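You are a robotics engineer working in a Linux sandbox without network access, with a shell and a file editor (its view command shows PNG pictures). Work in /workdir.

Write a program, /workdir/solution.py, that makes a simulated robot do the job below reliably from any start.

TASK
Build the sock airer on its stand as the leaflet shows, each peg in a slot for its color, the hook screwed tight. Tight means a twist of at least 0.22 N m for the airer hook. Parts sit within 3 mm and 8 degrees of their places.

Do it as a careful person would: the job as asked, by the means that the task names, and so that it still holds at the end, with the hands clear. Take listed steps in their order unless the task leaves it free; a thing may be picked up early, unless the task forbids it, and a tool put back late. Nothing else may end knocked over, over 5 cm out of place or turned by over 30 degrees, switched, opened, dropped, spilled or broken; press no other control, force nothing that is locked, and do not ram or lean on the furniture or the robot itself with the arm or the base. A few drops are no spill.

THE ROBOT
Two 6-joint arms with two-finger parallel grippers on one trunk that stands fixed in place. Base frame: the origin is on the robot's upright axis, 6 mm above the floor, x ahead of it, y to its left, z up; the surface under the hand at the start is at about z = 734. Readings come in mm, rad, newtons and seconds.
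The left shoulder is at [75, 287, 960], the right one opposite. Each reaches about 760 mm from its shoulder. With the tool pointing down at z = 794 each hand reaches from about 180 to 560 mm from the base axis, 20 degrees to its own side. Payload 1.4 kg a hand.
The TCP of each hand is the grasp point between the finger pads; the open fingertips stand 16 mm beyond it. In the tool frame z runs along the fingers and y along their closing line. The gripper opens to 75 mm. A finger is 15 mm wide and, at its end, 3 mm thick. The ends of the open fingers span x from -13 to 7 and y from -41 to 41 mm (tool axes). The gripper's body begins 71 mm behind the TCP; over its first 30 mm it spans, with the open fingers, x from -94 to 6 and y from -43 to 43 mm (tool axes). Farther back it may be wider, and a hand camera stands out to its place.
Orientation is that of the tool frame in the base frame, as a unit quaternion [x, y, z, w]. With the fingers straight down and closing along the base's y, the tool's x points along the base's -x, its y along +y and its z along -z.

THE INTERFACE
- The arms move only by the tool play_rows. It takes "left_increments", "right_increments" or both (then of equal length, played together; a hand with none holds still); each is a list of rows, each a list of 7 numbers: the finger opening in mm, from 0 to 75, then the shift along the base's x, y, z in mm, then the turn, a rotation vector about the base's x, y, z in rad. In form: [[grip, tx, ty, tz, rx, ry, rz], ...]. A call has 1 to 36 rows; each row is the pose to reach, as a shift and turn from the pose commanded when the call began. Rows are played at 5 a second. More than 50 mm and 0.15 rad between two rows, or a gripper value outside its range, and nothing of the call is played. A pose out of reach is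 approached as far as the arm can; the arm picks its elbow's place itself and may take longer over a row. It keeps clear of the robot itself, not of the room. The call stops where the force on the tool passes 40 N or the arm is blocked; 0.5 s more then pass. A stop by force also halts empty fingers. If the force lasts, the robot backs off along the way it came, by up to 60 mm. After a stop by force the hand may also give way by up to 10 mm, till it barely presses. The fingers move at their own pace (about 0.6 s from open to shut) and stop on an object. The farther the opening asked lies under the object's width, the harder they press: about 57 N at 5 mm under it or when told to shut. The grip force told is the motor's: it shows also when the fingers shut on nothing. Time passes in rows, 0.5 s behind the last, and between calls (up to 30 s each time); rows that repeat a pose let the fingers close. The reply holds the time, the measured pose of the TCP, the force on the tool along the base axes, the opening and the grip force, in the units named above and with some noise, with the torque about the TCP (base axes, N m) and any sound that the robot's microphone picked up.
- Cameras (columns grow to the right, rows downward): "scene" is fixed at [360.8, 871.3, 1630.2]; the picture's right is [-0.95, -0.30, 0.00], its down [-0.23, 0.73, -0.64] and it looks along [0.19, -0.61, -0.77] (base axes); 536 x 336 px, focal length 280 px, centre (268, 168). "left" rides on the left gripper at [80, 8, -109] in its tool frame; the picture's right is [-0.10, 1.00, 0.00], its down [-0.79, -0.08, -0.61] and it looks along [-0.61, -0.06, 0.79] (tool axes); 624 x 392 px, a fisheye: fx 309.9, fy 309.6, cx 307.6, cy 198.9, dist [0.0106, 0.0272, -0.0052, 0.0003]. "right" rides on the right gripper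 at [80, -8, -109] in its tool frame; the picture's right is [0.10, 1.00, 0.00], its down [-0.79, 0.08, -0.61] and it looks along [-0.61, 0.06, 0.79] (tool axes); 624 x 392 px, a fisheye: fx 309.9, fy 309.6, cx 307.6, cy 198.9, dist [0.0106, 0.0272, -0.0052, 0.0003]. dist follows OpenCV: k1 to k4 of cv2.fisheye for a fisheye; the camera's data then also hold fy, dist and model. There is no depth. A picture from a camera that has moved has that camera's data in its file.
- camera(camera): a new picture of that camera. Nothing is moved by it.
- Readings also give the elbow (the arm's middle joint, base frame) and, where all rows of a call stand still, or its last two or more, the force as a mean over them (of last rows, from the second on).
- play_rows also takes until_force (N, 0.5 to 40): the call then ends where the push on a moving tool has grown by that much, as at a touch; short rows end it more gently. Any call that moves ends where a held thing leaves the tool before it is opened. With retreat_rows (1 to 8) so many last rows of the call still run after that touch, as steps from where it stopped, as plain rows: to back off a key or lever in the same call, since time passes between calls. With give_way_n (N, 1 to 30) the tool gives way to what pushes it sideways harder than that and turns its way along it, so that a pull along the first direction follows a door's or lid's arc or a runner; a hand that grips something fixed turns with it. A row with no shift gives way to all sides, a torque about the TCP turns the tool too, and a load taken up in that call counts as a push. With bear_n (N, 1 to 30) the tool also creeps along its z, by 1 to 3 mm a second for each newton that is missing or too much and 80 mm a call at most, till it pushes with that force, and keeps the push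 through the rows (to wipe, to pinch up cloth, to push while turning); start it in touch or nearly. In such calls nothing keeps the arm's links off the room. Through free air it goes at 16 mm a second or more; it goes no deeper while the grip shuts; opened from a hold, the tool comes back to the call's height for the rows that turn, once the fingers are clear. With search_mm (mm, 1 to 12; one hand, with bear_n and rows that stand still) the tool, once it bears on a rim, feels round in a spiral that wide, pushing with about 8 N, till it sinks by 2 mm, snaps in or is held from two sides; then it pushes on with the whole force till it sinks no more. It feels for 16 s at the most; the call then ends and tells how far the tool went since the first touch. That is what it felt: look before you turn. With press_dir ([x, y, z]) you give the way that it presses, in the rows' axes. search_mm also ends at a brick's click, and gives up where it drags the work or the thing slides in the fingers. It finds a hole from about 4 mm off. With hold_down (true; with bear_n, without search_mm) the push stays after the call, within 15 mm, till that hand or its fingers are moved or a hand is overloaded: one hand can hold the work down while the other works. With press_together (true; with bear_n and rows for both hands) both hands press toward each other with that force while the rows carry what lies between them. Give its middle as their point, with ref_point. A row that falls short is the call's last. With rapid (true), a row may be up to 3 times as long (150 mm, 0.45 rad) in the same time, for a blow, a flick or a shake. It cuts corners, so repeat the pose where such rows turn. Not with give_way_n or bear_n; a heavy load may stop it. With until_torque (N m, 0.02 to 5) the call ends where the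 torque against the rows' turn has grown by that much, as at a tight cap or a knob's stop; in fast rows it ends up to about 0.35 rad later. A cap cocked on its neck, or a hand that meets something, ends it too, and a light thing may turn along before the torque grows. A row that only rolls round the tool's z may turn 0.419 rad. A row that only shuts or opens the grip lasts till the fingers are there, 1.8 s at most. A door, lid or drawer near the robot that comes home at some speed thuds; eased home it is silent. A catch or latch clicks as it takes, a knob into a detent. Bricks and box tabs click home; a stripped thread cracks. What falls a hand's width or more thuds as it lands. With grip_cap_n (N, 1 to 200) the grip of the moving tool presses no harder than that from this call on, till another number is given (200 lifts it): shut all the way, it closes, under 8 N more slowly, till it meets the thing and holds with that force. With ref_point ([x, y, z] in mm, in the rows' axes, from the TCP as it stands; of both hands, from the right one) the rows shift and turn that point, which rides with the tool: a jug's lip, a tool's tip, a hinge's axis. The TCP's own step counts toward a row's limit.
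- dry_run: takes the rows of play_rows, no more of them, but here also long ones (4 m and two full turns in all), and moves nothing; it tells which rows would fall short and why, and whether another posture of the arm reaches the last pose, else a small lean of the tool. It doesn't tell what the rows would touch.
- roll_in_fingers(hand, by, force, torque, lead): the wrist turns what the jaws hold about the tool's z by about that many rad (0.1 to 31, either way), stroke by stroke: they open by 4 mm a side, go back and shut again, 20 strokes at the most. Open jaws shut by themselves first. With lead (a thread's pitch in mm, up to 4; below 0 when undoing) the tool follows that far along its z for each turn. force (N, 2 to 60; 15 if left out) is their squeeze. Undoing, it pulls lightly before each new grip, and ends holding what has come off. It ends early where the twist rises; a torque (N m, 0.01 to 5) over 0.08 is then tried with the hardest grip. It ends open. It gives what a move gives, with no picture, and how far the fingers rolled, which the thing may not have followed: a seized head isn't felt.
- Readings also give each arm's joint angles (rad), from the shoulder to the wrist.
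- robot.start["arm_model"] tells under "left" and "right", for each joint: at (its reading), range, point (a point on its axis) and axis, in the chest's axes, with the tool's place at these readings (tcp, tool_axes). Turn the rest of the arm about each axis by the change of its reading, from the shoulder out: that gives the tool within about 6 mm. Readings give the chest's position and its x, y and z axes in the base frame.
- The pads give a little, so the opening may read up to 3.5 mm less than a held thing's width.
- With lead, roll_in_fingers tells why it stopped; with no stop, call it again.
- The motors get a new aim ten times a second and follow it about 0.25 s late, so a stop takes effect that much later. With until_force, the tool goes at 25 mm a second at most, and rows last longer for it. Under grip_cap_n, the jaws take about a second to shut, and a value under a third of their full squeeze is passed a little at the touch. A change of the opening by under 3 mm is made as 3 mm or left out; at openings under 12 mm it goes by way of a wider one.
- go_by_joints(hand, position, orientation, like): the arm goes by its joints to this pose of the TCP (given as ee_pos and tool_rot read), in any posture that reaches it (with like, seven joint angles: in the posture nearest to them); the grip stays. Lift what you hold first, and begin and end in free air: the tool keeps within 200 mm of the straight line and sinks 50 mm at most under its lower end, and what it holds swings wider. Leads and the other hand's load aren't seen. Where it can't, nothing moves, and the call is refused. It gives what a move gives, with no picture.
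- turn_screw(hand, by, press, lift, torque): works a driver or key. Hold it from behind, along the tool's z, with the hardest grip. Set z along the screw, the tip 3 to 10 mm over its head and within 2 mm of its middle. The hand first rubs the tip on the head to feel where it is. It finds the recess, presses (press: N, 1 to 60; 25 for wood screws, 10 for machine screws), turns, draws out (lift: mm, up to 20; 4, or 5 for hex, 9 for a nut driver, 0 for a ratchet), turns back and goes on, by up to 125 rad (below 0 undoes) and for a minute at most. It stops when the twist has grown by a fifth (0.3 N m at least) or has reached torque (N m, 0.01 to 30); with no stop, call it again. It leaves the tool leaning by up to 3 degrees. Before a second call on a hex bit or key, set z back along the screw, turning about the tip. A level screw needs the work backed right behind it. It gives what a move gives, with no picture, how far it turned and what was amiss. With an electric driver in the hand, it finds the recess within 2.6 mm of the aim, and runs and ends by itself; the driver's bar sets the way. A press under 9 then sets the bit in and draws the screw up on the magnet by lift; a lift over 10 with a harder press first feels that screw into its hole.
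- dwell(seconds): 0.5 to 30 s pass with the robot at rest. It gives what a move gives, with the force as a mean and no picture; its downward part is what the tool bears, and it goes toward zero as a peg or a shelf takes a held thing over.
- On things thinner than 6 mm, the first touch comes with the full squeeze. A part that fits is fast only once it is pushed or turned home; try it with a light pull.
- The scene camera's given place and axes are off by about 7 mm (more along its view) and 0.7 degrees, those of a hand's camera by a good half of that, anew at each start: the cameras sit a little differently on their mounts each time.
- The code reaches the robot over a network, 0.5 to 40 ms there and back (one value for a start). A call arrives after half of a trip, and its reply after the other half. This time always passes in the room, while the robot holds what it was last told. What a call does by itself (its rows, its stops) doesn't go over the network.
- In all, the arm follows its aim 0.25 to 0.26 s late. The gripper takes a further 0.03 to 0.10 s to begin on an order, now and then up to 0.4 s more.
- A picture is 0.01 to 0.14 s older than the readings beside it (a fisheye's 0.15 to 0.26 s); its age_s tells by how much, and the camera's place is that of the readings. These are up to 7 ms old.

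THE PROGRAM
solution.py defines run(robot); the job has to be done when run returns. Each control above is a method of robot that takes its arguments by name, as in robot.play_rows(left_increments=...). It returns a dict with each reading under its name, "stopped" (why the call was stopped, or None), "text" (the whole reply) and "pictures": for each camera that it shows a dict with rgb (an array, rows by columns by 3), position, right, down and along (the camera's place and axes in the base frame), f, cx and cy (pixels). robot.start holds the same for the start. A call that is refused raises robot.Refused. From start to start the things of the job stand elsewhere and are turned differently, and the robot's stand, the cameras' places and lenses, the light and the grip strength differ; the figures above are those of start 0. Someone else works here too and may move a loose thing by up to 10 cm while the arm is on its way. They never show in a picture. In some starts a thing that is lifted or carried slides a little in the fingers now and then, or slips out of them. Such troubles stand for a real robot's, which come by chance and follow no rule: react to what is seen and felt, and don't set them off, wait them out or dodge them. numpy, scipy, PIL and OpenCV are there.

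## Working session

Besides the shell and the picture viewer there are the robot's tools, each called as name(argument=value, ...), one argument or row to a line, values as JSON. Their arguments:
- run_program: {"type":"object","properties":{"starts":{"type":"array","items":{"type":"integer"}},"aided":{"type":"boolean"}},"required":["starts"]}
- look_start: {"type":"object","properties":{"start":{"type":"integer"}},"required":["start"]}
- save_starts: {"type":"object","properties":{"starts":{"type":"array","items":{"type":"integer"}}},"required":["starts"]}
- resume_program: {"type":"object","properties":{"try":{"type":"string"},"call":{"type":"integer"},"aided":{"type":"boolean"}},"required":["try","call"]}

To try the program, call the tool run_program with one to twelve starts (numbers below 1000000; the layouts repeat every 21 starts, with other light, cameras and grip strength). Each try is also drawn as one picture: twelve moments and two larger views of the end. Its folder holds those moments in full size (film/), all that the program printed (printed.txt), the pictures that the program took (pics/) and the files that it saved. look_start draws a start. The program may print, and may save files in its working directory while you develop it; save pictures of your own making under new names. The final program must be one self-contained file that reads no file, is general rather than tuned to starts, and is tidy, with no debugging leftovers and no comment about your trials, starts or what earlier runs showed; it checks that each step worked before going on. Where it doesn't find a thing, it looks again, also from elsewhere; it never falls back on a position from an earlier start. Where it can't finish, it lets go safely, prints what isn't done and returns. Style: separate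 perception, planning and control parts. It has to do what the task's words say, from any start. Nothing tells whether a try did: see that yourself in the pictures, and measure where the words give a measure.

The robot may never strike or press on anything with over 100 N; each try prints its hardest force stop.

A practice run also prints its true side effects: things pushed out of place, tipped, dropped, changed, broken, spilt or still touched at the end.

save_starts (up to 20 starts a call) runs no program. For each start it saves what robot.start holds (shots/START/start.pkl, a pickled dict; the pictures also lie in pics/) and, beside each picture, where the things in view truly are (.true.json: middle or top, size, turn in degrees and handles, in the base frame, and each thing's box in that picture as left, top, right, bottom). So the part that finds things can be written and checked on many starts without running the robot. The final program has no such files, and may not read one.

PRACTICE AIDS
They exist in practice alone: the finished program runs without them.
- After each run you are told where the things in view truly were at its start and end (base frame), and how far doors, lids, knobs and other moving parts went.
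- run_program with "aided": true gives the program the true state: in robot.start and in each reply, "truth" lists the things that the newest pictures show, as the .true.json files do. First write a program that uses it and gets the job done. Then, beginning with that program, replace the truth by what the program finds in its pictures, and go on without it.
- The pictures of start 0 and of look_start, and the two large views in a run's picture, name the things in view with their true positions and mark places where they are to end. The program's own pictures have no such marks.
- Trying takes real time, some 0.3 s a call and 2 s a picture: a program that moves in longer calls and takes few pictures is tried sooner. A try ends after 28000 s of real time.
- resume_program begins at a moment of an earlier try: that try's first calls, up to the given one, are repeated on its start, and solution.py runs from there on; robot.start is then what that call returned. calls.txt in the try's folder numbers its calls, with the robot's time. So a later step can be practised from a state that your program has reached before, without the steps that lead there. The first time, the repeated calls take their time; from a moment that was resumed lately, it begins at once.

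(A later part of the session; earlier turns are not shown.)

```bash
cd /workdir && cat src/j_control.py src/k_scout.py
```

```text
# =============================================================================
# Control: one hand's moves, on soft joints with friction.
# =============================================================================

MOST_ROWS = 36
VERTICAL_STIFFNESS = 0.33  # N per mm
HOME_PUSH, HARDEST_PUSH = 9.0, 24.0


class Trouble(Exception):
    """A step that didn't work out and can be tried again."""


class Stuck(Exception):
    """A step that can't be done."""


class Hand:
    def __init__(self, robot, world, side):
        self.robot, self.world, self.side, self.arm = robot, world, side, world.arms[side]
        self.reply, self.grip = robot.start, FULL_GAP
        self.view = self.held = self.held_width = self.taken_from = None
        self.aim = self.arm.joints_from(robot.start)
        world.postures[self.arm] = Posture(self.aim, np.zeros(6), robot.start[side + '_finger_gap'])
        data = robot.start['pictures'][side]
        axes = Rotation.from_matrix(np.array([data['right'], data['down'], data['along']]).T).as_matrix()
        self.arm.camera_mount = inv(self.arm.fk(self.aim)) @ pose(data['position'], axes)
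        self.lens = Lens(data)

    @property
    def q(self):
        return self.world.postures[self.arm].q

    @property
    def gap(self):
        return self.world.postures[self.arm].gap

    @property
    def tool(self):
        return self.world.tool(self.arm)

    @property
    def grasp(self):
        return inv(self.held.local), 0.0, self.held_width

    def look(self):
        data = self.robot.camera(camera=self.side)['pictures'][self.side]
        return View(self.arm, self.world.postures[self.arm], Picture(data, self.arm.mount(), self.gap))

    def play(self, aims, **options):
        """Plays rows that command these postures. Only a stop that was asked for may cut them short."""
        for first in range(0, len(aims), MOST_ROWS):
            part, here = aims[first:first + MOST_ROWS], self.arm.fk(self.aim)
            rows = [[float(self.grip), *difference(t, here).tolist()] for t in self.arm.fk(part)]
            self.reply = self.robot.play_rows(**{self.side + '_increments': rows}, **options)
            before, q = self.world.postures[self.arm], self.arm.joints_from(self.reply)
            last_way = before.last_way
            for step in (np.diff(part, axis=0) if np.abs(q - before.q).max() > 0.05 and len(part) > 1 else [q - before.q]):
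                last_way = np.clip(last_way + step / 0.0015, -1, 1)
            self.world.postures[self.arm] = Posture(q, last_way, self.reply[self.side + '_finger_gap'])
            trouble = self.reply['stopped'] or ('out of reach' if 'out of reach' in self.reply['text'] else None)
            self.aim = q if trouble else part[-1]
            if self.held and self.gap < self.held_width - 4.5:
                body, self.held = self.held, None
                self.world.lose(body)
                raise Trouble(f'the {body.name} slipped out of the fingers')
            if trouble and 'until_torque' not in options:
                raise Trouble(trouble)
            if trouble:
                return

    def travel(self, waypoints):
        path = joint_line(self.arm, [self.aim, *waypoints[1:]])
        self.play(np.r_[path[:-1], np.linspace(path[-2] if len(path) > 1 else self.aim, path[-1], 6)[[3, 5]]])

    def set_grip(self, gap, **options):
        self.grip = float(np.clip(gap, 0, FULL_GAP))
        self.play(np.array([self.aim] * 3), **options)

    def exerted(self, components):
        """The force or twist that best explains by how much the command leads, friction included."""
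        leads = self.arm.jacobian(self.q)[components] / STIFFNESS / FRICTION_LEAD
        return np.linalg.lstsq(leads.T, (self.aim - self.q) / FRICTION_LEAD, rcond=None)[0]

    @property
    def push(self):
        return -self.exerted([0, 1, 2])[2]

    @property
    def twist(self):
        return self.exerted([0, 1, 2, 5])[3]

    def line_to(self, tool, step):
        d = difference(tool, self.tool)
        rows = max(1, math.ceil(max(norm(d[:3]) / step, norm(d[3:]) / 0.08)))
        return [nudged(self.tool, d * (k + 1) / rows) for k in range(rows)]

    def glide(self, tools, push=0.0, twist=0.0, **options):
        """Moves through these true poses, pushing down so hard and allowing for the joints' friction."""
        q = self.arm.readings_for(np.array([self.tool, *tools]))
        q += self.q - q[0]
        leads = [self.arm.lead_for(one, -push * Z, twist) for one in q[1:]] + FRICTION_LEAD * np.tanh(np.diff(q, axis=0) / 0.004)
        self.play_smoothly(q[1:] + leads, **options)

    def play_smoothly(self, aims, **options):
        aims = np.clip(aims, self.arm.low, self.arm.high)
        self.play(joint_line(self.arm, [self.aim, *aims], 14, 0.12), **options)

    def move_to(self, tool, push=0.0, step=10.0):
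        self.glide(self.line_to(tool, step), push)

    def press(self, push):
        """Pushes straight down where the tool is, and no longer to any side."""
        self.glide([self.tool], push)

    def nudge(self, d, step=10.0):
        """Shifts and turns the command, which goes on leading as it does."""
        q = self.arm.readings_for(np.array([self.tool, *self.line_to(nudged(self.tool, d), step)]))
        self.play_smoothly(self.aim + q[1:] - q[0])

    def settle(self, tool, tolerance=0.5, tries=7):
        """Works the tool up to a pose against the joints' friction. Tells whether it got there."""
        for attempt in range(tries + 1):
            d = difference(tool, self.tool)
            if max(norm(d[:2]), abs(d[2]) / 2.5, 100 * norm(d[3:])) < tolerance * (1 + attempt / 10):
                return True
            if attempt == tries or (attempt and norm(self.exerted([0, 1, 2])) > 6):
                break
            self.nudge(d * (1 if norm(d[:3]) > 5 else 0.6))
        return norm(d[:3]) < 2.5

    def lower(self, tool, tip, guided, push, enough=0.0):
        """Goes down toward a pose until it stops, and returns the height left.

        Until pins or a slot take over at the height `guided`, it steers the point `tip` of the tool frame.
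        """
        patience = 0.6
        for _ in range(45):
            d = difference(tool @ pose(tip), self.tool @ pose(tip))
            height = -d[2]
            if height < enough and guided:
                break
            if self.push > 3.0 or height < 0:
                before = self.tool[2, 3]
                self.nudge(np.r_[0, 0, min(0, (self.push - push) / VERTICAL_STIFFNESS), 0, 0, 0])
                if before - self.tool[2, 3] < 2 or height < 1.5:
                    break
            elif height > guided - 3:
                waiting = 0 < height - guided < 4 and guided and norm(d[:2]) + 50 * abs(d[5]) > patience
                patience += 0.07 * waiting
                down = 0.3 if waiting else np.clip((height - guided) / 2, 2.5, 8)
                self.nudge(difference(nudged(self.tool @ pose(tip), np.r_[0.6 * d[:2], -down, 0.5 * d[3:]]) @ pose(-tip), self.tool))
            else:
                self.nudge(np.r_[0, 0, -min(height + 4, 14), 0, 0, 0], 5)
        return self.tool[2, 3] - tool[2, 3]

    def rub(self, tool, push, widest):
        """Circles about a pose under a light push until the tool sinks or has strayed that far."""
        self.press(push)
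        height, turn = self.tool[2, 3] - tool[2, 3], np.arange(1, 9) / 8
        for lap in range(1, 9):
            circle = (lap + turn) * np.exp(2j * math.pi * turn)
            self.glide(shifted(tool, np.c_[circle.real, circle.imag, np.full(8, height)]), push)
            if self.tool[2, 3] - tool[2, 3] < height - 2.5 or norm((self.tool - tool)[:2, 3]) > widest:
                break

    def push_home(self, tool, loose, no_farther=False):
        """Pushes down to a pose against a snug fit, and on until it stops. Returns the height left.

        Above the height `loose` nothing should resist.
        """
        sliding = 0.0
        for _ in range(25):
            before = self.tool[2, 3] - tool[2, 3]
            self.move_to(shifted(tool, Z * (before - 9)), max(self.push, 1.0), 3.5)
            height = self.tool[2, 3] - tool[2, 3]
            sliding = self.push if before - height > 3 and height > -4 else sliding
            enough = max(HOME_PUSH, sliding + 4) if height < 1 else HARDEST_PUSH if height < loose else 7.0
            if self.push > enough or height < (3 if no_farther else -12):
                break
        return height

    def is_caught(self):
        """Tells whether the tool stays put when it pulls lightly to either side."""
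        start, q = self.tool, self.q
        for pull in (2, 3, 4, -2, -3, -4):
            self.play_smoothly(np.array([q + self.arm.lead_for(q, pull * start[:3, 1] - 1.5 * Z)]))
            if abs((self.tool - start)[:3, 3] @ start[:3, 1]) > 5:
                return False
        self.play_smoothly(np.array([q + self.arm.lead_for(q, -1.5 * Z)]))
        return True

    def rise(self, height):
        self.move_to(shifted(self.tool, Z * height), -1.0 if self.held else 0.0)
# =============================================================================
# The scout: moves the cameras about and keeps the model of the world up to date.
# =============================================================================

TABLE_GUESS = 734.0
UNSEEN_HEIGHT = 115.0
WORK_RADIUS = 800.0
ON_TABLE = sigmas(4, 4, 0.15, 0.2, 0.05, 1.5)
ROLLED_ABOUT = sigmas(2, 2, 2, 3, 5, 8)
IN_SLOT = sigmas(0.6, 0.6, 0.15, 0.8, 0.8, 1.5)
SEATED = sigmas(0.5, 0.5, 1.0, 1.0, 1.0, 1.5)
PROUD = sigmas(2, 1.5, 3, 4, 6, 4)
ANYHOW = sigmas(5, 5, 5, 12, 6, 6)
RINGS_OF_VIEWS = (({'left': (-45, -15, 15, 45, 75, 105), 'right': (35, 5, -25, -55)}, 330, 1040, 10),
                  ({'left': (90, 65, 40, 15, -10, -35), 'right': (25, 0, -25, -50)}, 500, 1010, 28))


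class Scout:
    def __init__(self, robot):
        self.robot = robot
        self.world = world = World(robot.start, TABLE_GUESS)
        self.hands = {world.arms[side]: Hand(robot, world, side) for side in HANDS}
        self.rack, self.stand = world.declare('rack', RACK), world.declare('stand', STAND)
        self.spine, self.cover, self.hook = (world.declare(*what) for what in (('spine', SPINE), ('cover strip', COVER), ('hook', HOOK)))
        self.bars = [world.declare('cross bar', BAR) for _ in range(3)]
        self.pegs = [world.declare('peg', PEGS[colour]) for _, colour in RACK_SLOTS]
        self.strips = [self.cover, self.spine, *self.bars]
        self.parked, self.mishaps = set(), []
        self.top = self.table_top = None

    # ----- what is where

    def knows(self, body):
        return body in self.world.bodies

    def slots(self):
        """Every slot that can take a peg now: its parent, its pose there, and the colour that belongs in it."""
        slots = [(self.rack, pose(slot), None) for slot, _ in RACK_SLOTS]
        for side in (-1, 1) if self.hook.parent is self.spine else ():
            slots += [(bar, pose((side * x, 0, BAR_HEIGHT)), colour) for bar in self.bars for x, colour in ((INNER_SLOT, YELLOW), (OUTER_SLOT, BLUE))]
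            slots.append((self.spine, pose((side * END_SLOT, 0, SPINE_HEIGHT)), RED))
        return slots

    def peg_in(self, parent, slot):
        return next((peg for peg in filter(self.knows, self.pegs) if peg.parent is parent and norm((peg.local - slot)[:2, 3]) < 22), None)

    def slot_of(self, peg):
        return min((slot for parent, slot, _ in self.slots() if parent is peg.parent), key=lambda slot: norm((peg.local - slot)[:2, 3]))

    def pride(self, peg):
        """How far a peg stands proud of its slot."""
        return (peg.local - self.slot_of(peg))[2, 3]

    @staticmethod
    def places_in(parent, slot):
        """Candidates for a peg in a slot, right down or standing proud."""
        return [(0, parent, slot, SEATED)] + [(-0.1, parent, shifted(slot, Z * height), PROUD) for height in range(7, 55, 7)]

    def bench(self):
        """The stand's pose, turned so that its y points away from the robot."""
        t = self.world.pose_of(self.stand)
        return t if t[:2, 1] @ t[:2, 3] > 0 else t @ flat_pose((0, 0, 0), math.pi)

    # ----- getting about

    def easel(self):
        """A box for the leaflet, which leans back behind the stand and behind whatever lies there."""
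        bench, foot = self.bench(), 175.0
        for shape, t, scale in (self.world.solid(body) for body in self.world.bodies if body.parent is None):
            points = apply(inv(bench) @ t, shape_balls(shape, scale)[:, :3])
            foot = max(foot, points[np.abs(points[:, 0]) < 330, 1].max(initial=0) + 25)
        return bench @ pose((0, foot, 0), rot(-X * 25 * DEG)) @ pose((0, 100, 200)), np.array([300.0, 100.0, 200.0])

    def space(self, without=(), extra=()):
        world = self.world
        solids = [world.solid(body) for body in world.bodies if body not in without and not isinstance(body.root.parent, Arm)]
        if not self.knows(self.stand):
            return Space(world.table + UNSEEN_HEIGHT, solids)
        return Space(world.table, [*solids, *extra], (TRUNK, self.easel()), self.mishaps)

    def balls(self, hand):
        balls = gripper_balls(max(hand.gap, hand.grip), hand.arm.sign)
        if hand.held:
            balls = np.r_[balls, carried(shape_balls(hand.held.shape, self.world.scale), hand.held.local)]
        return balls

    def go(self, hand, q):
        self.make_room_for(hand)
        self.travel(hand, q)

    def travel(self, hand, q):
        way = find_way(hand.arm, hand.q, q, self.space(), self.balls(hand))
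        if not way:
            raise Trouble('there is no free way')
        hand.travel(way)

    def park(self, hand):
        if hand not in self.parked:
            self.travel(hand, posture_at(hand.arm, 65 * DEG, 270, 1030, 8 * DEG))
            self.parked.add(hand)

    def make_room_for(self, hand):
        for other in self.hands.values():
            if other is not hand:
                self.park(other)
        self.parked.discard(hand)

    def look(self, hand):
        view = hand.look()
        self.world.arrive(view)
        return view

    def observe(self, hand, *bodies, without=None):
        """Fits the model to a new picture; tells whether these bodies show as they should."""
        world, view = self.world, self.look(hand)
        before = best = world.save()
        best_share, supports = 0.35, {}
        for reaches in ((7, 3.5, 2), (16, 9, 4, 2), (36, 24, 14, 7, 3.5, 2)):
            view.support = {}
            if reaches[0] > 20:
                world.doubt(view.arm)
            world.fit(view, [body for body in world.bodies if body not in (hand.held, without)], reaches)
            share = Support.pooled(view.support.values()).share
            share += 0.1 * (all(view.support.get(body, Support()).good for body in bodies) - 1)
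            if share > best_share + 0.05:
                best, best_share, supports = world.save(), share, view.support
            world.restore(before)
            if best_share > 0.72 and all(supports.get(body, Support()).good for body in bodies):
                break
        world.restore(best)
        view.support, hand.view = supports, view
        return all(supports.get(body, Support()).good for body in bodies)

    def look_from(self, hand, q):
        self.go(hand, q)
        return self.look(hand)

    def look_at(self, hand, point, distance, roll=None):
        space, balls = self.space(), self.balls(hand)
        for q in viewpoints(hand.arm, hand.lens, point, distance, roll):
            if space.clearance(hand.arm.true_tool(q), balls) > 30:
                return self.look_from(hand, q)
        return None

    def look_around(self, point, count, distance=220):
        """Views of a point from places that lie well apart."""
        world, space, options, views = self.world, self.space(), [], []
        solids = [world.solid(body) for body in world.bodies]
        for hand in self.hands.values():
            postures = viewpoints(hand.arm, hand.lens, point, distance)
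            for q in postures[::1 + len(postures) // 200]:
                tool = hand.arm.true_tool(q)
                away = apply(tool, hand.arm.mount()[:3, 3]) - point
                if space.clearance(tool, self.balls(hand)) > 35 and tool[2, 3] > world.table + UNSEEN_HEIGHT:
                    hidden = (cast(solids, point + away, unit(ring(20, 0, 5) - away))[0] < norm(away) - 30).mean()
                    options.append((norm(away) / distance + 2 * hidden, hand, q, unit(away)))
        chosen = []
        for _ in range(min(count, len(options))):
            chosen.append(min(options, key=lambda one: one[0] + 5 * sum(max(0, 0.75 - norm(one[3] - other[3])) for other in chosen)))
        for _, hand, q, _ in sorted(chosen, key=lambda one: one[1] in self.parked):
            hand.grip = hand.grip if hand.held else FULL_GAP
            self.go(hand, q)
            self.observe(hand)
            views.append(hand.view)
        return views

    # ----- the first look round

    def sight_rack(self, view):
        world = self.world
        found = find_rack(view.picture, world.camera(view), world.table)
        if found:
            place, caps, pixels = found
            if not self.knows(self.rack):
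                world.attach(self.rack, None, place, sigmas(40, 40, 0.15, 0.05, 0.05, 10))
                for peg, (slot, _) in zip(self.pegs, RACK_SLOTS):
                    world.attach(peg, self.rack, pose(slot), IN_SLOT)
            world.fit_points(view, self.rack, caps, pixels, 2.0)
            world.fit(view)

    def calibrate(self):
        """Learns each arm's errors from its own fingers and from the rack, seen in several postures."""
        world, hands = self.world, list(self.hands.values())[::-1]
        views = [self.look(hand) for hand in hands]
        for view in views:
            world.fit_fingers(view)
        for view in views:
            if not self.knows(self.rack):
                self.sight_rack(view)
        for azimuth, hand in itertools.product((-15, -45, 15, 45), hands):
            if not self.knows(self.rack):
                self.sight_rack(self.look_from(hand, posture_at(hand.arm, azimuth * DEG, 320, 1030, 15 * DEG)))
        if not self.knows(self.rack):
            raise Trouble('the peg rack is not in sight')
        for hand in hands:
            for roll, distance in ((0, 330), (-80, 250), (-35, 360), (35, 240), (80, 310)):
                view = self.look_at(hand, apply(world.pose_of(self.rack), Z * RACK_SIZE[2]), distance, roll * DEG)
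                if view:
                    self.sight_rack(view)
                    views.append(view)
        return views

    def sweep(self, azimuths, radius, height, pitch):
        views = []
        for hand in self.hands.values():
            for azimuth in azimuths[hand.side]:
                views.append(self.look_from(hand, posture_at(hand.arm, azimuth * DEG, radius, height, pitch * DEG)))
                self.world.fit(views[-1])
        return views

    def survey(self):
        world, loose = self.world, [*self.strips, self.hook]
        views = self.calibrate()
        for ring_of_views in RINGS_OF_VIEWS:
            views += self.sweep(*ring_of_views)
            self.search([self.stand], views)
            if self.knows(self.stand):
                self.search(loose, views)
                world.start_over()
                for view in views[:2]:
                    world.fit_fingers(view)
                for view in views:
                    world.arrive(view)
                    world.fit(view)
                self.search(loose, views)
                if all(map(self.knows, loose)):
                    break
        if not self.knows(self.stand):
            raise Trouble('the stand is not in sight')
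        world.anchor(self.stand)
        self.map_table(views, loose)
        for hand in self.hands.values():
            self.polish(hand)

    def polish(self, hand):
        """Looks at the stand from the postures in which the arm's model is least sure."""
        world, arm = self.world, hand.arm
        options = viewpoints(arm, hand.lens, apply(world.pose_of(self.stand), Z * POST_TOP / 2), 170, least_elbow=0.45)
        options = options[np.linspace(0, len(options) - 1, min(len(options), 150)).astype(int)]
        options = options[self.space().clearance(arm.true_tool(options), self.balls(hand)) > 45]
        for _ in range(min(len(options), 3)):
            note('unsure', max(world.uncertainty(arm, q) for q in options))
            self.go(hand, max(options, key=lambda q: world.uncertainty(arm, q)))
            self.observe(hand)

    def map_table(self, views, loose):
        """Finds the part of the table that things can be put on: it looks bare and lies about the kit."""
        world, bench = self.world, self.bench()
        self.top = TopView([Sight.of(world, view, loose) for view in views], world.table + 5)
        for body in filter(self.knows, loose):
            self.top.cover_up(*world.solid(body))
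        kit = np.vstack([apply(t, shape_balls(shape, scale)[:, :3]) for shape, t, scale in map(world.solid, world.bodies)])
        kit = apply(inv(bench), kit)
        about = self.top.region(apply(bench, corners(kit.min(0) - (200, 60, 0), np.maximum(kit.max(0) + (200, 15, 0), 130))))
        _, patches = cv2.connectedComponents((about & (cv2.blur(self.top.maps[None], (3, 3)) > 0.45)).astype(np.uint8))
        self.table_top = patches == np.bincount(patches[patches > 0]).argmax()

    # ----- finding what has no place

    def best_views(self, body, views, count=3):
        world = self.world
        solid, solids = world.solid(body), [world.solid(other) for other in world.bodies]

        def worth(view):
            camera = world.camera(view)
            away = camera[:3, 3] - solid[1][:3, 3]
            return len(view.picture.predict_edges(camera, solid, solids).point) * away[2] / norm(away) ** 2

        return sorted(views, key=worth)[::-1][:count]

    def try_place(self, body, parent, local, sigma, views):
        """Puts a body at a supposed place and tells how well the pictures bear that out."""
        world = self.world
        world.attach(body, parent, local, sigma)
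        supports = []
        for view in self.best_views(body, views):
            world.arrive(view)
            world.fit(view, [body])
            supports.append(view.support.pop(body, Support()))
        return Support.pooled(supports)

    def adopt_best(self, body, candidates, views, enough=np.inf):
        """Of (score, parent, pose, sigma) candidates, keeps the best that the pictures bear out."""
        world = self.world
        before = best = world.save()
        best_score = -np.inf
        for score, *place in candidates:
            support = self.try_place(body, *place, views)
            if support.good and score + support.share > best_score:
                best_score, best = score + support.share, world.save()
            world.restore(before)
            if best_score >= enough:
                break
        world.restore(best)
        return best is not before

    def search(self, bodies, views):
        world, top = self.world, None
        bodies = [body for body in bodies if not self.knows(body)]
        sights = [Sight.of(world, view) for view in views] if bodies else []
        for body in bodies:
            if body is self.hook:
                for spot, witnesses in spots_of(sights, world.table + 14, GREEN, (15, 40)):
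                    if norm(spot - self.bench()[:3, 3]) < WORK_RADIUS and self.adopt_best(body, (
                            (score, None, place, ROLLED_ABOUT) for score, place in hook_poses(spot, witnesses, world.table, world.scale)), views):
                        break
            elif body in self.pegs:
                near = [(parent, slot) for parent, slot, _ in self.slots()
                        if norm(world.placed(parent, slot)[:2, 3] - body.last_place[:2]) < 25 and not self.peg_in(parent, slot)]
                self.adopt_best(body, [place for slot in near for place in self.places_in(*slot)], views)
            else:
                top = top or TopView(sights, world.table + 8)
                places = top.matches(body.shape.material[0], *(world.scale * (body.shape.high - body.shape.low)[:2]))
                if self.adopt_best(body, ((0, None, place, ON_TABLE) for place in places), views, enough=0):
                    top.cover_up(*world.solid(body))

    def placing(self, body, t):
        """The parent, pose and sigma for a body that has been made out at this pose."""
        world = self.world
        if body.shape in (BAR, COVER) and t[2, 2] < 0:
            t = t @ pose(Z * body.shape.high[2] * world.scale, rot(X * math.pi))
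        for parent, slot, _ in self.slots() if body in self.pegs and t[2, 2] > UPRIGHT else ():
            mouth = apply(inv(t), world.placed(parent, slot)[:3, 3])
            if norm(mouth[:2]) < 7 and -PEG_REACH < mouth[2] < 6:
                return parent, world.local_to(parent, t), PROUD
        return None, world.local_to(None, t), ANYHOW

    def track_down(self, body, views):
        """Takes a closer look at each trace of a body that may lie anyhow and on anything."""
        world, area = self.world, self.top.region(self.top.xy[self.table_top])
        for trace in Traces(world, views, body.shape, self.top, area).clouds()[:3]:
            near = self.look_around(trace.mean(0), 4, 200 + 100 * (body in self.strips))
            traces = Traces(world, near, body.shape, self.top, area)
            cloud = next((cloud for cloud in traces.clouds() if np.linalg.norm(cloud - trace.mean(0), axis=1).min() < 60), trace)
            if body is self.hook:
                spot = cloud.mean(0)
                floor, witnesses = max(world.table, spot[2] - KNOB_RADIUS), [(Sight.of(world, view, world.bodies), spot) for view in near]
                found = [(score, shifted(t, Z * floor)) for score, t in hook_poses(spot, witnesses, floor, world.scale)]
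            else:
                found = traces.poses(cloud)
            note('trace', len(trace), trace.mean(0), len(cloud), [('%.2f' % score, t[:3, 3], t[2, :3]) for score, t in found])
            if self.adopt_best(body, [(score, *self.placing(body, t)) for score, t in found], near):
                return

    def find(self, body):
        """Looks for a body that has no place: first where it was last, then all over the table."""
        views, rings = [], list(RINGS_OF_VIEWS)
        while not self.knows(body):
            if not views and body.last_place is not None:
                views = self.look_around(np.r_[body.last_place[:2], self.world.table + 30], 4, 280)
            elif rings:
                views += self.sweep(*rings.pop(0))
            else:
                raise Stuck(f'the {body.name} is not to be found')
            views = views or self.sweep(*rings.pop(0))
            self.search([body], views)
            if not self.knows(body):
                self.track_down(body, views)
```

```bash
cd /workdir && cat src/l_worker.py
```

```text
# =============================================================================
# The worker: takes, puts, slides and turns one part, looking before and after each step.
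# =============================================================================

SLIP = sigmas(2, 0.3, 2, 0.7, 2.5, 0.7)
ON_STUD = sigmas(0.2, 0.2, 0.8, 0.4, 0.4, 0.5)
FRAME_PLAY = {SPINE: sigmas(0.5, 0.5, 0.7, 1.2, 0.6, 0.5), BAR: sigmas(0.3, 0.3, 0.3, 0.3, 0.6, 1.0), COVER: sigmas(0.3, 0.3, 0.3, 0.3, 0.2, 0.4)}
SQUEEZE, SLIP_PIXELS = 8.0, 1.0
SEAT_TOLERANCE = 2.5
LOOSE_LENGTH = 16.0  # of a peg, that goes into a slot before the fit gets snug
TIGHT_TWIST = 0.45


class Worker(Scout):
    def looseness(self, body):
        """How a body may have shifted since it was last touched."""
        if isinstance(body.parent, Arm):
            return np.sqrt(np.kron(np.eye(2), body.local[:3, :3] ** 2) @ SLIP ** 2)
        return body.sigma / 4

    def expect(self, hand, body, share=None):
        """Looks whether a body still lies where it was."""
        self.world.loosen(body, self.looseness(body))
        if not self.observe(hand, body) and not (share and hand.view.support.get(body, Support(share=1)).share > share):
            self.world.lose(body)
            raise Trouble(f'the {body.name} is not where it was')

    def check_grip(self, hand, toward=None):
        """Looks how the part sits in the fingers now, and at the body that it is to go on."""
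        world, body = self.world, hand.held
        self.observe(hand, *filter(None, [toward]))
        view, before = hand.view, world.save()
        edges = view.picture.predict_edges(world.camera(view), world.solid(body), [world.solid(body)])
        slips = [pose((x, 0, z), rot(Y * pitch * DEG)) for x, z, pitch in grid((0, -6, 6, -13, 13), (0, 6, -6), (0, -9, 9, -20, 20)).T]
        places = [(0, hand.arm, slip @ body.local, self.looseness(body)) for slip in slips]
        found = self.adopt_best(body, places[:1], [view]) or self.adopt_best(body, places[1:], [view])
        moved = np.abs(world.residuals(view, body, edges)[0]).max(initial=0)
        note('    grip', found, '%.1f px' % moved, difference(body.local, places[0][2]) / np.r_[1, 1, 1, DEG, DEG, DEG])
        if moved < SLIP_PIXELS:
            world.restore(before)

    def shake_frame(self):
        """Allows for the play in the frame after it has been touched."""
        for body in filter(self.knows, self.strips):
            if body.root is self.stand:
                self.world.loosen(body, FRAME_PLAY[body.shape])

    def take(self, hand, leg):
        world, source = self.world, leg.source
        body = source.body

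        def target(height=0.0):
            return shifted(world.pose_of(body) @ leg.grasp, Z * height)

        hand.grip = min(FULL_GAP, leg.width + source.play)
        self.go(hand, hand.arm.readings_for(target(HOVER + 8)))
        self.expect(hand, body)
        hand.move_to(target(14))
        hand.settle(target(14), 1.5, 3)
        hand.nudge(difference(target(1), hand.tool), 7)
        self.expect(hand, body, 0.3)
        if not hand.settle(target(), 1.0):
            raise Trouble(f'the fingers did not get round the {body.name}')
        hand.set_grip(leg.width - SQUEEZE)
        if abs(hand.gap - leg.width + 1) > 4:
            hand.set_grip(leg.width + source.play)
            raise Trouble(f'the {body.name} is not between the fingers')
        off = difference(inv(hand.tool) @ target(), np.eye(4)) * (1, 0, 1, 0, 1, 0)
        world.attach(body, hand.arm, nudged(np.eye(4), off) @ inv(leg.grasp), np.zeros(6))
        hand.held, hand.held_width = body, hand.gap
        hand.rise(source.lift)
        self.check_grip(hand)

    def look_past(self, hand, goal):
        """Looks at a goal from both sides, where the held part hides less of it."""
        tool = self.over(hand, goal, goal.lift)
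        for side in (1, -1):
            q = hand.arm.readings_for(shifted(tool, side * 50 * tool[:3, 1] + 10 * Z))
            if hand.arm.slack(q) > 0.03 and self.space().clearance(hand.arm.true_tool(q), self.balls(hand)) > 12:
                self.go(hand, q)
                self.check_grip(hand, goal.parent)

    def over(self, hand, goal, height=0.0):
        """The tool's pose that holds its part so high over a goal."""
        return shifted(self.world.placed(goal.parent, goal.local), Z * height) @ inv(hand.held.local)

    def lower(self, hand, goal, push, enough=0.0):
        foot = apply(hand.held.local, Z * hand.held.shape.low[2] * self.world.scale)
        return hand.lower(self.over(hand, goal), foot, goal.depth, push, enough)

    def put(self, hand, goal):
        body = hand.held
        finish = self.lay_down if not goal.parent else self.start_thread if goal.turn else self.plug_in if body in self.pegs else self.set_on_pins
        for attempt in range(4):
            if goal.parent and (attempt or body.shape in (SPINE, COVER)):
                self.look_past(hand, goal)
            self.go(hand, hand.arm.readings_for(self.over(hand, goal, goal.lift)))
            self.check_grip(hand, goal.parent)
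            hand.move_to(self.over(hand, goal, goal.depth + 10))
            if goal.parent:
                self.check_grip(hand, goal.parent)
            if finish(hand, goal):
                return
            hand.press(0.0)
            hand.move_to(self.over(hand, goal, goal.lift), -1.0)
            self.shake_frame()
        raise Trouble(f'the {body.name} does not go into its place')

    def lay_down(self, hand, goal):
        left = self.lower(hand, goal, 3.0)
        hand.press(1.5)
        self.check_grip(hand)
        note('left %.1f' % left, 'off', difference(self.world.pose_of(hand.held), goal.place) / np.r_[1, 1, 1, DEG, DEG, DEG])
        return hand.tool[2, 3] < self.over(hand, goal, 5.0)[2, 3]

    def set_on_pins(self, hand, goal):
        left, before = self.lower(hand, goal, 6.0), np.inf
        while SEAT_TOLERANCE < left < before - 4:
            note('blocked %.1f' % left)
            self.check_grip(hand)
            hand.rub(self.over(hand, goal), 2.0, 5.0)
            hand.press(3.0)
            left, before = self.lower(hand, goal, 8.0), left
        hand.press(1.5)
        self.check_grip(hand)
        note('left %.1f' % left, 'off', difference(self.world.pose_of(hand.held), goal.place) / np.r_[1, 1, 1, DEG, DEG, DEG])
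        return hand.tool[2, 3] < self.over(hand, goal, SEAT_TOLERANCE)[2, 3]

    def plug_in(self, hand, goal):
        def enters():
            hand.move_to(self.over(hand, goal, goal.depth - LOOSE_LENGTH), 0.5, 4.0)
            note('entry %.1f' % (hand.tool - self.over(hand, goal, goal.depth))[2, 3], (hand.tool - self.over(hand, goal))[:2, 3])
            return hand.tool[2, 3] < self.over(hand, goal, goal.depth - 0.55 * LOOSE_LENGTH)[2, 3]

        self.lower(hand, goal, 2.5, goal.depth - 2)
        if not enters():
            hand.rub(self.over(hand, goal), 1.2, 3.5)
            if not enters():
                return False
        left = hand.push_home(self.over(hand, goal), goal.depth - LOOSE_LENGTH, goal.local is not goal.rest)
        note('left %.1f at %.1f N' % (left, hand.push))
        hand.press(1.0)
        return left < goal.depth - LOOSE_LENGTH

    def start_thread(self, hand, goal):
        note('onto stud %.1f' % self.lower(hand, goal, 3.0))
        hand.rub(self.over(hand, goal), 1.5, 2.0)
        note('rubbed', (hand.tool - self.over(hand, goal))[:3, 3])
        self.turn_knob(hand, goal.turn, 3.0)
        hand.press(1.5)
        note('turned', (self.world.pose_of(hand.held) - goal.place)[:3, 3])
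        return hand.is_caught()

    def let_go(self, hand, goal):
        world, body = self.world, hand.held
        local, hand.held = world.local_to(goal.parent, world.pose_of(body)), None
        if goal.turn:
            world.attach(body, goal.parent, flat_pose(goal.local[:3, 3], yaw_of(local)), ON_STUD)
        elif goal.parent:
            world.attach(body, goal.parent, goal.rest, SEATED)
        else:
            world.attach(body, None, settled(body.shape, world.scale, local), ON_TABLE if body in self.strips else ROLLED_ABOUT)
        hand.set_grip(hand.held_width + goal.play)
        hand.rise(HOVER + 8)
        self.confirm(hand, body)

    def confirm(self, hand, body):
        """Looks whether a part that was let go lies where it should; a peg may stand proud of its slot."""
        world, point = self.world, self.world.pose_of(body)[:3, 3]
        places = [(0, body.parent, body.local, body.sigma)]
        if body in self.pegs and body.parent:
            places = self.places_in(body.parent, self.slot_of(body))
        if body.root is self.stand:
            self.shake_frame()
        self.observe(hand, *filter(None, [body.parent]), without=body)
        world.lose(body)
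        if not (self.adopt_best(body, places, [hand.view]) or self.adopt_best(body, places, self.look_around(point, 2))):
            raise Trouble(f'the {body.name} did not stay where it was put')
        note('seat', difference(body.local, places[0][2]) / np.r_[1, 1, 1, DEG, DEG, DEG])

    def touch(self, body, points, way=np.zeros(3)):
        """Sets shut fingers on one of a body's points, from where they can follow a way. Returns the hand, if one can."""
        plan = plan_touch(list(self.hands), self.space([body] if way[2] else []), points, way)
        if not plan:
            return None
        hand, local = self.hands[plan[0]], inv(self.world.pose_of(body)) @ plan[1]
        hand.grip = 0.0
        self.go(hand, hand.arm.readings_for(shifted(plan[1], Z * HOVER)))
        self.expect(hand, body, 0.45)
        hand.lower(self.world.pose_of(body) @ local, Z * TIP_REACH, 0, 4.0)
        return hand

    def drag(self, body, way):
        """Slides a part over the table under the fingertips; tells whether a hand could get at it."""
        world = self.world
        hand = self.touch(body, top_points(*world.solid(body)), way)
        if hand:
            start = hand.tool
            hand.move_to(shifted(start, way + 8 * unit(way)), 4.0)
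            hand.press(2.0)
            moved = shifted(body.local, (hand.tool - start)[:3, 3] * (1, 1, 0))
            world.attach(body, None, moved, np.maximum(body.sigma, sigmas(5, 5, 0, 0, 0, 4)))
            hand.rise(HOVER + 8)
            self.confirm(hand, body)
        return bool(hand)

    def press_home(self, peg):
        hand = self.touch(peg, [apply(self.world.pose_of(peg), Z * CAP[2] * self.world.scale)], -Z * self.pride(peg))
        if hand:
            hand.push_home(shifted(hand.tool, -Z * self.pride(peg)), PEG_REACH)
            hand.press(0.0)
            hand.rise(HOVER + 8)
            self.confirm(hand, peg)

    # ----- the hook on its stud

    def arc(self, tool, angle, step):
        """Poses of a tool that goes clockwise round the stud."""
        axis = pose(apply(self.world.pose_of(self.spine), Z * STUD_TOP))
        return [axis @ flat_pose((0, 0, 0), -a) @ inv(axis) @ tool for a in np.linspace(0, angle, 2 + int(abs(angle) / step))[1:]]

    def turn_knob(self, hand, angle, push):
        """Turns the held knob clockwise until it resists; returns the angle that is left."""
        start = hand.tool
        hand.glide(self.arc(start, angle, 0.04), push, until_torque=0.2)
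        return wrap(angle + yaw_of(hand.tool @ inv(start)) - 2) + 2

    def withstands(self, hand, twist):
        """Twists the held knob so hard, again and again; tells whether it stops giving way."""
        hand.glide([hand.tool], 1.0, -twist)
        for _ in range(4):
            start = hand.tool
            hand.glide([start], 1.0, -twist)
            note('   gave %.2f' % (yaw_of(hand.tool @ inv(start)) / DEG), hand.twist)
            if abs(yaw_of(hand.tool @ inv(start))) < 0.4 * DEG and -hand.twist > 0.8 * twist:
                return True
        return False

    def sight_hook(self, hand):
        """Looks how far down the hook is and which way its loop faces."""
        world, hook = self.world, self.hook
        self.observe(hand, without=hook)
        turned = [hook.local @ flat_pose((0, 0, 0), yaw * DEG) for yaw in range(-30, 31, 2)]
        contrast = Sight.of(world, hand.view, world.bodies).wire_contrast([world.placed(self.spine, t) for t in turned], world.scale)
        best = turned[np.argmax(contrast - 0.02 * np.linspace(-1, 1, len(turned)) ** 2)]
        note('   loop', np.argmax(contrast) * 2 - 30, '%.2f' % contrast.max(), 'z %.1f' % hook.local[2, 3])
        return self.adopt_best(hook, [(0, self.spine, flat_pose(Z * best[2, 3], yaw_of(best)), ON_STUD)], [hand.view])

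    def stroke(self, hand, grasp, width, low, high):
        """Takes the knob at a yaw up to `high`, with the loop between the pads, and turns it to `low`. Tells whether it is tight."""
        world, hook = self.world, self.hook

        def target(yaw, height):
            return flat_pose(world.pose_of(hook)[:3, 3] + Z * height, yaw) @ grasp

        yaws = np.arange(high, low + 0.35, -0.02)
        yaw = yaws[np.argmax(np.abs(wrap(yaws - yaw_of(world.pose_of(hook)), math.pi)) < 42 * DEG)]
        hand.grip = width + HOOK_PLAY
        now = (low + high) / 2 + wrap(yaw_of(hand.tool @ inv(grasp)) - (low + high) / 2)
        if norm(difference(hand.tool, target(now, 0))) < 12:
            hand.glide(self.arc(target(now, 4), now - yaw, 0.1))
        else:
            self.go(hand, hand.arm.readings_for(target(yaw, HOVER)))
            self.sight_hook(hand)
            hand.move_to(target(yaw, 4))
        self.sight_hook(hand)
        hand.settle(target(yaw, 1.5), 1.3, 4)
        hand.set_grip(width - SQUEEZE)
        if hand.gap < width - 5:
            hand.set_grip(width + HOOK_PLAY)
            raise Trouble('the knob is not between the fingers')
        left, tight = yaw - low, False
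        for _ in range(8):
            left = self.turn_knob(hand, left, 2.0)
            tight = (hand.reply['stopped'] or -hand.twist > 0.3) and self.withstands(hand, TIGHT_TWIST)
            if tight or left < 0.25:
                break
        hand.press(0.5)
        hook.local = hook.local @ flat_pose((0, 0, 0), yaw_of(hand.tool @ inv(grasp)) - yaw)
        hand.set_grip(width + HOOK_PLAY)
        return tight
```

```bash
cd /workdir && cat src/m_builder.py
```

```text
# =============================================================================
# The porter: gets a part to where it is wanted, whatever happens on the way.
# =============================================================================

BAR_SEATS = [flat_pose((x, 0, SPINE_HEIGHT), math.pi / 2) for x in (0, -NOTCH_PITCH, NOTCH_PITCH)]
SPINE_SEAT, COVER_SEAT = pose(Z * POST_TOP), pose(Z * (SPINE_HEIGHT + BAR_HEIGHT))
HOOK_SEAT = pose(Z * (SPINE_HEIGHT + BAR_HEIGHT + COVER_HEIGHT))
THREAD_LEAD_IN = 3.0
LONGEST_DRAG = 130.0


class Porter(Worker):
    def ghosts(self):
        """The airer's frame as it will stand."""
        world = self.world
        spine = world.placed(self.stand, SPINE_SEAT)
        parts = [(SPINE, np.eye(4)), (COVER, COVER_SEAT)] + [(BAR, seat) for seat in BAR_SEATS]
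        return [(shape, spine @ world.sized(seat), world.scale) for shape, seat in parts]

    def under_airer(self, shape, place):
        points = apply(place, shape_balls(shape, self.world.scale)[:, :3])
        points[:, 2] = self.world.table + POST_TOP + SPINE_HEIGHT
        return Space(0, self.ghosts(), fixtures=()).box_distances(points).min() < 30

    def room_around(self, body, solids=()):
        """For each cell of the table, how far it is from the rim, from other bodies and from the hull of these solids."""
        world, top, free = self.world, self.top, self.table_top.copy()
        for other in world.bodies:
            if other is not body and (other.parent is None or other in self.pegs):
                free &= ~top.footprint(*world.solid(other))
        if solids:
            free &= ~top.region(np.vstack([apply(t, shape_balls(shape, scale)[:, :3]) for shape, t, scale in solids]))
        return cv2.distanceTransform(free.astype(np.uint8), cv2.DIST_L2, 5) * top.CELL

    # ----- stations

    def source(self, body):
        place = self.world.pose_of(body)
        upright = place[2, 2] > UPRIGHT
        depth = PEG_REACH * self.world.scale if upright and body in self.pegs else np.clip(body.local[2, 3] - 20, 0, 35)
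        return Station(body.parent, body.local, place, depth, play=HOOK_PLAY if upright and body is self.hook else JAW_PLAY, body=body)

    def seats(self, parent, local, depth, yaws=(0, math.pi)):
        turned = [local @ flat_pose((0, 0, 0), yaw) for yaw in yaws]
        return [Station(parent, one, self.world.placed(parent, one), depth * self.world.scale, rest=one) for one in turned]

    def slot_seats(self, parent, slot):
        """A peg may be let go before it is right down; it stays there and can be pressed home."""
        seats = self.seats(parent, slot, PEG_REACH)
        for seat, height in itertools.product(seats[:], (8, 16, 25, 34)):
            local = shifted(seat.rest, Z * height)
            seats.append(Station(parent, local, self.world.placed(parent, local), seat.depth - height, 2 + height / 30, rest=seat.rest))
        return seats

    def spare_slots(self):
        return [seat for parent, slot, _ in self.slots() if not self.peg_in(parent, slot) for seat in self.seats(parent, slot, PEG_REACH)]

    def stud_seats(self, parent, spine):
        """The hook is started on the stud with as long a turn as can be."""
        seats = []
        for turn in (175, 135, 100, 70):
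            for seat in self.seats(parent, spine @ pose(Z * (STUD_TOP - THREAD_LEAD_IN)), THREAD_LEAD_IN, np.arange(0, 360, 15) * DEG):
                seat.turn, seat.cost, seat.play = turn * DEG, (175 - turn) / 50, HOOK_PLAY
                seats.append(seat)
        return seats

    def stops(self, body, attitudes, count=200):
        """Free places on the table, away from where the airer stands."""
        world = self.world
        attitudes = [resting(body.shape, world.scale, r, np.zeros(2)) for r in attitudes]
        found = free_places(self.top, self.room_around(body, self.ghosts()), shape_balls(body.shape, world.scale), attitudes,
                            world.pose_of(body)[:3, 3], count)
        play = HOOK_PLAY if body is self.hook and attitudes[0][2, 2] > UPRIGHT else JAW_PLAY
        return [Station(None, local, world.placed(None, local), cost=0.03 * max(0, 45 - left), play=play) for local, left in found]

    def standing_stops(self, up):
        """Places where the lying hook can be stood up; it may be let go leaning a little."""
        stops = self.stops(self.hook, [rot(unit(np.cross(up, Z)) * lean * DEG) for lean in (0, -8, 8, -15, 15)], 600)
        for stop in stops:
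            stop.cost += 15 * (1 - stop.local[2, 2])
            stop.righted = self.world.placed(None, settled(HOOK, self.world.scale, stop.local))
        return stops

    # ----- routes

    def plan(self, sources, goals, aside=False):
        """The legs that take one of the sources' bodies to a goal. With `aside`, the last leg has to wait until the frame stands."""
        world, body, arms = self.world, sources[0].body, list(self.hands)
        holder = self.hands.get(body.parent)
        attitude = (holder.taken_from if holder else sources[0].place)[:3, :3]
        upright = attitude[2, 2] > UPRIGHT
        grasps = Grasps.of(pinches_of(body.shape, world.scale, attitude[2]) + ([holder.grasp] if holder else []),
                           [] if upright else pinches_of(body.shape, world.scale, Z))
        without = [body] if all(source.body is body for source in sources) else []
        space, later = self.space(without), self.space(without, self.ghosts()) if aside else None
        waiting = [replace(source, cost=source.cost + OVERHANG_COST * self.under_airer(body.shape, source.place))
                   for source in sources if not holder] if aside else sources
        cost, legs = plan_route(arms, grasps, later or space, waiting, goals)
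        if cost > REGRASP_COST + 1 and not (holder and legs):
            stops = self.spare_slots() if body in self.pegs else []
            if body is self.hook and not upright:
                stops += self.standing_stops(attitude[2])
            if not (body in self.pegs and upright):
                stops += self.stops(body, [settled(body.shape, world.scale, pose(r=attitude))[:3, :3]])
            cost, legs = min((cost, legs), plan_route(arms, grasps, space, sources, goals, stops, later), key=lambda route: route[0])
        note('route', body.name, '%.1f' % cost, [(leg.arm.side, '%.0f' % np.degrees(np.arccos(-leg.grasp[2, 2])), 'w%.0f' % leg.width, leg.grasp[:3, 3], leg.goal.place[:3, 3], leg.goal.cost) for leg in legs])
        return legs

    def slide(self, body, goals, aside):
        """Drags a part that no hand can take toward the nearest place where one can."""
        source, room = self.source(body), self.room_around(body)
        options = [replace(source, local=shifted(source.local, shift), place=shifted(source.place, shift), cost=cost,
                           slide=first * min(1, LONGEST_DRAG / norm(first)))
                   for first, shift, cost in slides(lambda points: room[self.top.cells(points[..., :2] @ (1, 1j))],
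                                                    apply(source.place, shape_balls(body.shape, self.world.scale)[::2, :3]))]
        for _ in range(6):
            legs = options and self.plan(options, goals, aside)
            if not legs:
                break
            way = legs[0].source.slide
            note('slide', way)
            if self.drag(body, way):
                return
            options = [other for other in options if unit(other.slide) @ unit(way) < 0.95]
        across = -unit(source.place[:3, 2 if abs(source.place[2, 2]) < UPRIGHT else 1] * (1, 1, 0))
        if not any(self.drag(body, 35 * rot(Z * turn * DEG) @ across) for turn in (0, 180, 90, -90)):
            raise Stuck(f'no hand gets at the {body.name}')

    def advance(self, bodies, goals, aside=False):
        """Moves one of the bodies one leg toward a goal. Returns it if it has got there or, with `aside`, can wait where it is."""
        astray = [body for body in bodies if not self.knows(body) or isinstance(body.parent, Arm) or body.local[2, 2] < 0.99]
        bodies = sorted(astray, key=self.knows)[-1:] or bodies
        self.find(bodies[0])
        goals = goals()
        legs = self.plan([self.source(body) for body in bodies], goals, aside)
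        if not legs:
            if isinstance(bodies[0].parent, Arm):
                self.set_down(self.hands[bodies[0].parent])
            else:
                self.slide(bodies[0], goals, aside)
            return None
        if aside and len(legs) == 1:
            return bodies[0]
        hand, body, goal = self.hands[legs[0].arm], legs[0].source.body, legs[0].goal
        if not hand.held:
            hand.taken_from = legs[0].source.place
            with self.attempt_at(legs[0].source.place @ legs[0].grasp):
                self.take(hand, legs[0])
            if not plan_route([hand.arm], Grasps.of([hand.grasp]), self.space(), [self.source(body)], [goal])[1]:
                goal = next((leg.goal for leg in self.plan([self.source(body)], goals, aside)), goal)
        self.deliver(hand, goal)
        return body if goal in goals else None

    def deliver(self, hand, goal):
        with self.attempt_at(goal.place @ hand.grasp[0]):
            self.put(hand, goal)
            self.let_go(hand, goal)

    @contextlib.contextmanager
    def attempt_at(self, tool):
        try:
            yield
        except Trouble:
            self.mishaps.append(tool)
            raise

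    def set_down(self, hand):
        """Lays what a hand holds on the table, as it comes."""
        world, body = self.world, hand.held
        attitudes = [rot(Y * pitch * DEG) @ DOWN @ body.local[:3, :3] for pitch in range(-50, 21, 10)]
        stops = self.stops(body, attitudes, 400)
        for stop in stops:
            stop.cost += apply(stop.local, body.shape.bounds.mean((0, 1)))[2] / 10
        legs = plan_route([hand.arm], Grasps.of([hand.grasp]), self.space(), [self.source(body)], stops)[1]
        if not legs:
            raise Stuck(f'there is no room to put the {body.name} down')
        self.deliver(hand, legs[0].goal)

    def insist(self, step, tries=12):
        """Repeats a step until it returns something."""
        reason = 'it takes too many moves'
        for _ in range(tries):
            try:
                result = step()
                if result:
                    return result
            except (Trouble, self.robot.Refused) as trouble:
                reason = trouble
                print(f'Trying again: {trouble}')
                self.back_off()
        raise Stuck(reason)

    def back_off(self):
        for hand in set(self.hands.values()) - self.parked:
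            if self.space().clearance(hand.tool, self.balls(hand)) < 20:
                with contextlib.suppress(Trouble, self.robot.Refused):
                    hand.rise(HOVER + 8)


# =============================================================================
# The builder: the leaflet's steps.
# =============================================================================

class Builder(Porter):
    def clear_site(self):
        def on_frame(seats):
            return lambda: [one for seat in seats for one in self.seats(self.stand, SPINE_SEAT @ seat, STUD_TOP - seat[2, 3])]

        waiting = [(self.hook, lambda: self.stud_seats(self.stand, SPINE_SEAT)), *((bar, on_frame(BAR_SEATS)) for bar in self.bars),
                   (self.cover, on_frame([COVER_SEAT]))]
        for body, goals in 2 * waiting:
            with contextlib.suppress(Stuck):
                self.insist(lambda: self.advance([body], goals, aside=True), 7)
            self.empty_hands()

    def fit_spine(self):
        self.insist(lambda: self.advance([self.spine], lambda: self.seats(self.stand, SPINE_SEAT, POST_PIN_TOP - POST_TOP)))

    def fit_bars(self):
        bars = list(self.bars)
        for seat, top in zip(BAR_SEATS, (STUD_TOP, SIDE_PIN_TOP, SIDE_PIN_TOP)):
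            bars.remove(self.insist(lambda: self.advance(bars, lambda: self.seats(self.spine, seat, top - SPINE_HEIGHT))))

    def fit_cover(self):
        self.insist(lambda: self.advance([self.cover], lambda: self.seats(self.spine, COVER_SEAT, STUD_TOP - COVER_SEAT[2, 3])))

    def screw_hook(self):
        world, hook = self.world, self.hook
        if not (self.knows(hook) and hook.parent is self.spine or self.advance([hook], lambda: self.stud_seats(self.spine, np.eye(4)))):
            return False
        plan = plan_strokes(list(self.hands), self.space([hook]), world.placed(self.spine, HOOK_SEAT)[:3, 3] + 2 * Z, world.scale)
        if not plan:
            raise Stuck('no hand can turn the hook')
        note('strokes', plan[0].side, np.degrees(np.arccos(-plan[1][2, 2])), np.degrees(plan[3:]))
        hand = self.hands[plan[0]]
        try:
            tight = any(self.stroke(hand, *plan[1:]) for _ in range(25))
        finally:
            hand.rise(HOVER + 8)
            self.confirm(hand, hook)
        return tight and hook.local[2, 3] - HOOK_SEAT[2, 3] < SEAT_TOLERANCE

    def fit_hook(self):
        self.insist(self.screw_hook)

    def fill_slot(self, parent, slot, pegs):
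        peg = self.peg_in(parent, slot)
        if peg not in pegs:
            peg = self.advance(pegs, lambda: self.slot_seats(parent, slot))
        if peg and self.pride(peg) > SEAT_TOLERANCE:
            self.press_home(peg)
            if self.pride(peg) > SEAT_TOLERANCE:
                self.advance([peg], lambda: self.slot_seats(parent, slot))
                return None
        return peg

    def fit_pegs(self, colour):
        """Fills the slots of one colour from the back to the front, so that no peg stands in the way of the next."""
        def order(entry):
            x, y, _ = (inv(self.bench()) @ self.world.placed(*entry[:2]))[:3, 3]
            return 0.2 * abs(x) - y

        pegs = [peg for peg in self.pegs if peg.shape is PEGS[colour]]
        for parent, slot, _ in sorted((entry for entry in self.slots() if entry[2] == colour), key=order):
            pegs.remove(self.insist(lambda: self.fill_slot(parent, slot, pegs)))

    def empty_hands(self):
        for hand in self.hands.values():
            self.insist(lambda: not hand.held or self.set_down(hand), 4)

    def withdraw(self):
        self.empty_hands()
        for hand in self.hands.values():
            self.insist(lambda: self.park(hand) or True, 3)

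    def steps(self):
        return [('looking round', self.survey), ('clearing the site', self.clear_site), ('the spine on the stand', self.fit_spine),
                ('the cross bars', self.fit_bars), ('the cover strip', self.fit_cover), ('the hook screwed tight', self.fit_hook),
                ('the yellow pegs', lambda: self.fit_pegs(YELLOW)), ('the blue pegs', lambda: self.fit_pegs(BLUE)),
                ('the red pegs', lambda: self.fit_pegs(RED))]


def run(robot):
    builder = Builder(robot)
    steps = builder.steps()
    try:
        while steps:
            steps[0][1]()
            print(f'Done: {steps.pop(0)[0]}')
    except (Stuck, Trouble, robot.Refused) as reason:
        print(f'Not done, as {reason}: ' + ', '.join(name for name, _ in steps))
    try:
        builder.withdraw()
    except Stuck as reason:
        print(f'The hands are not clear, as {reason}')
```

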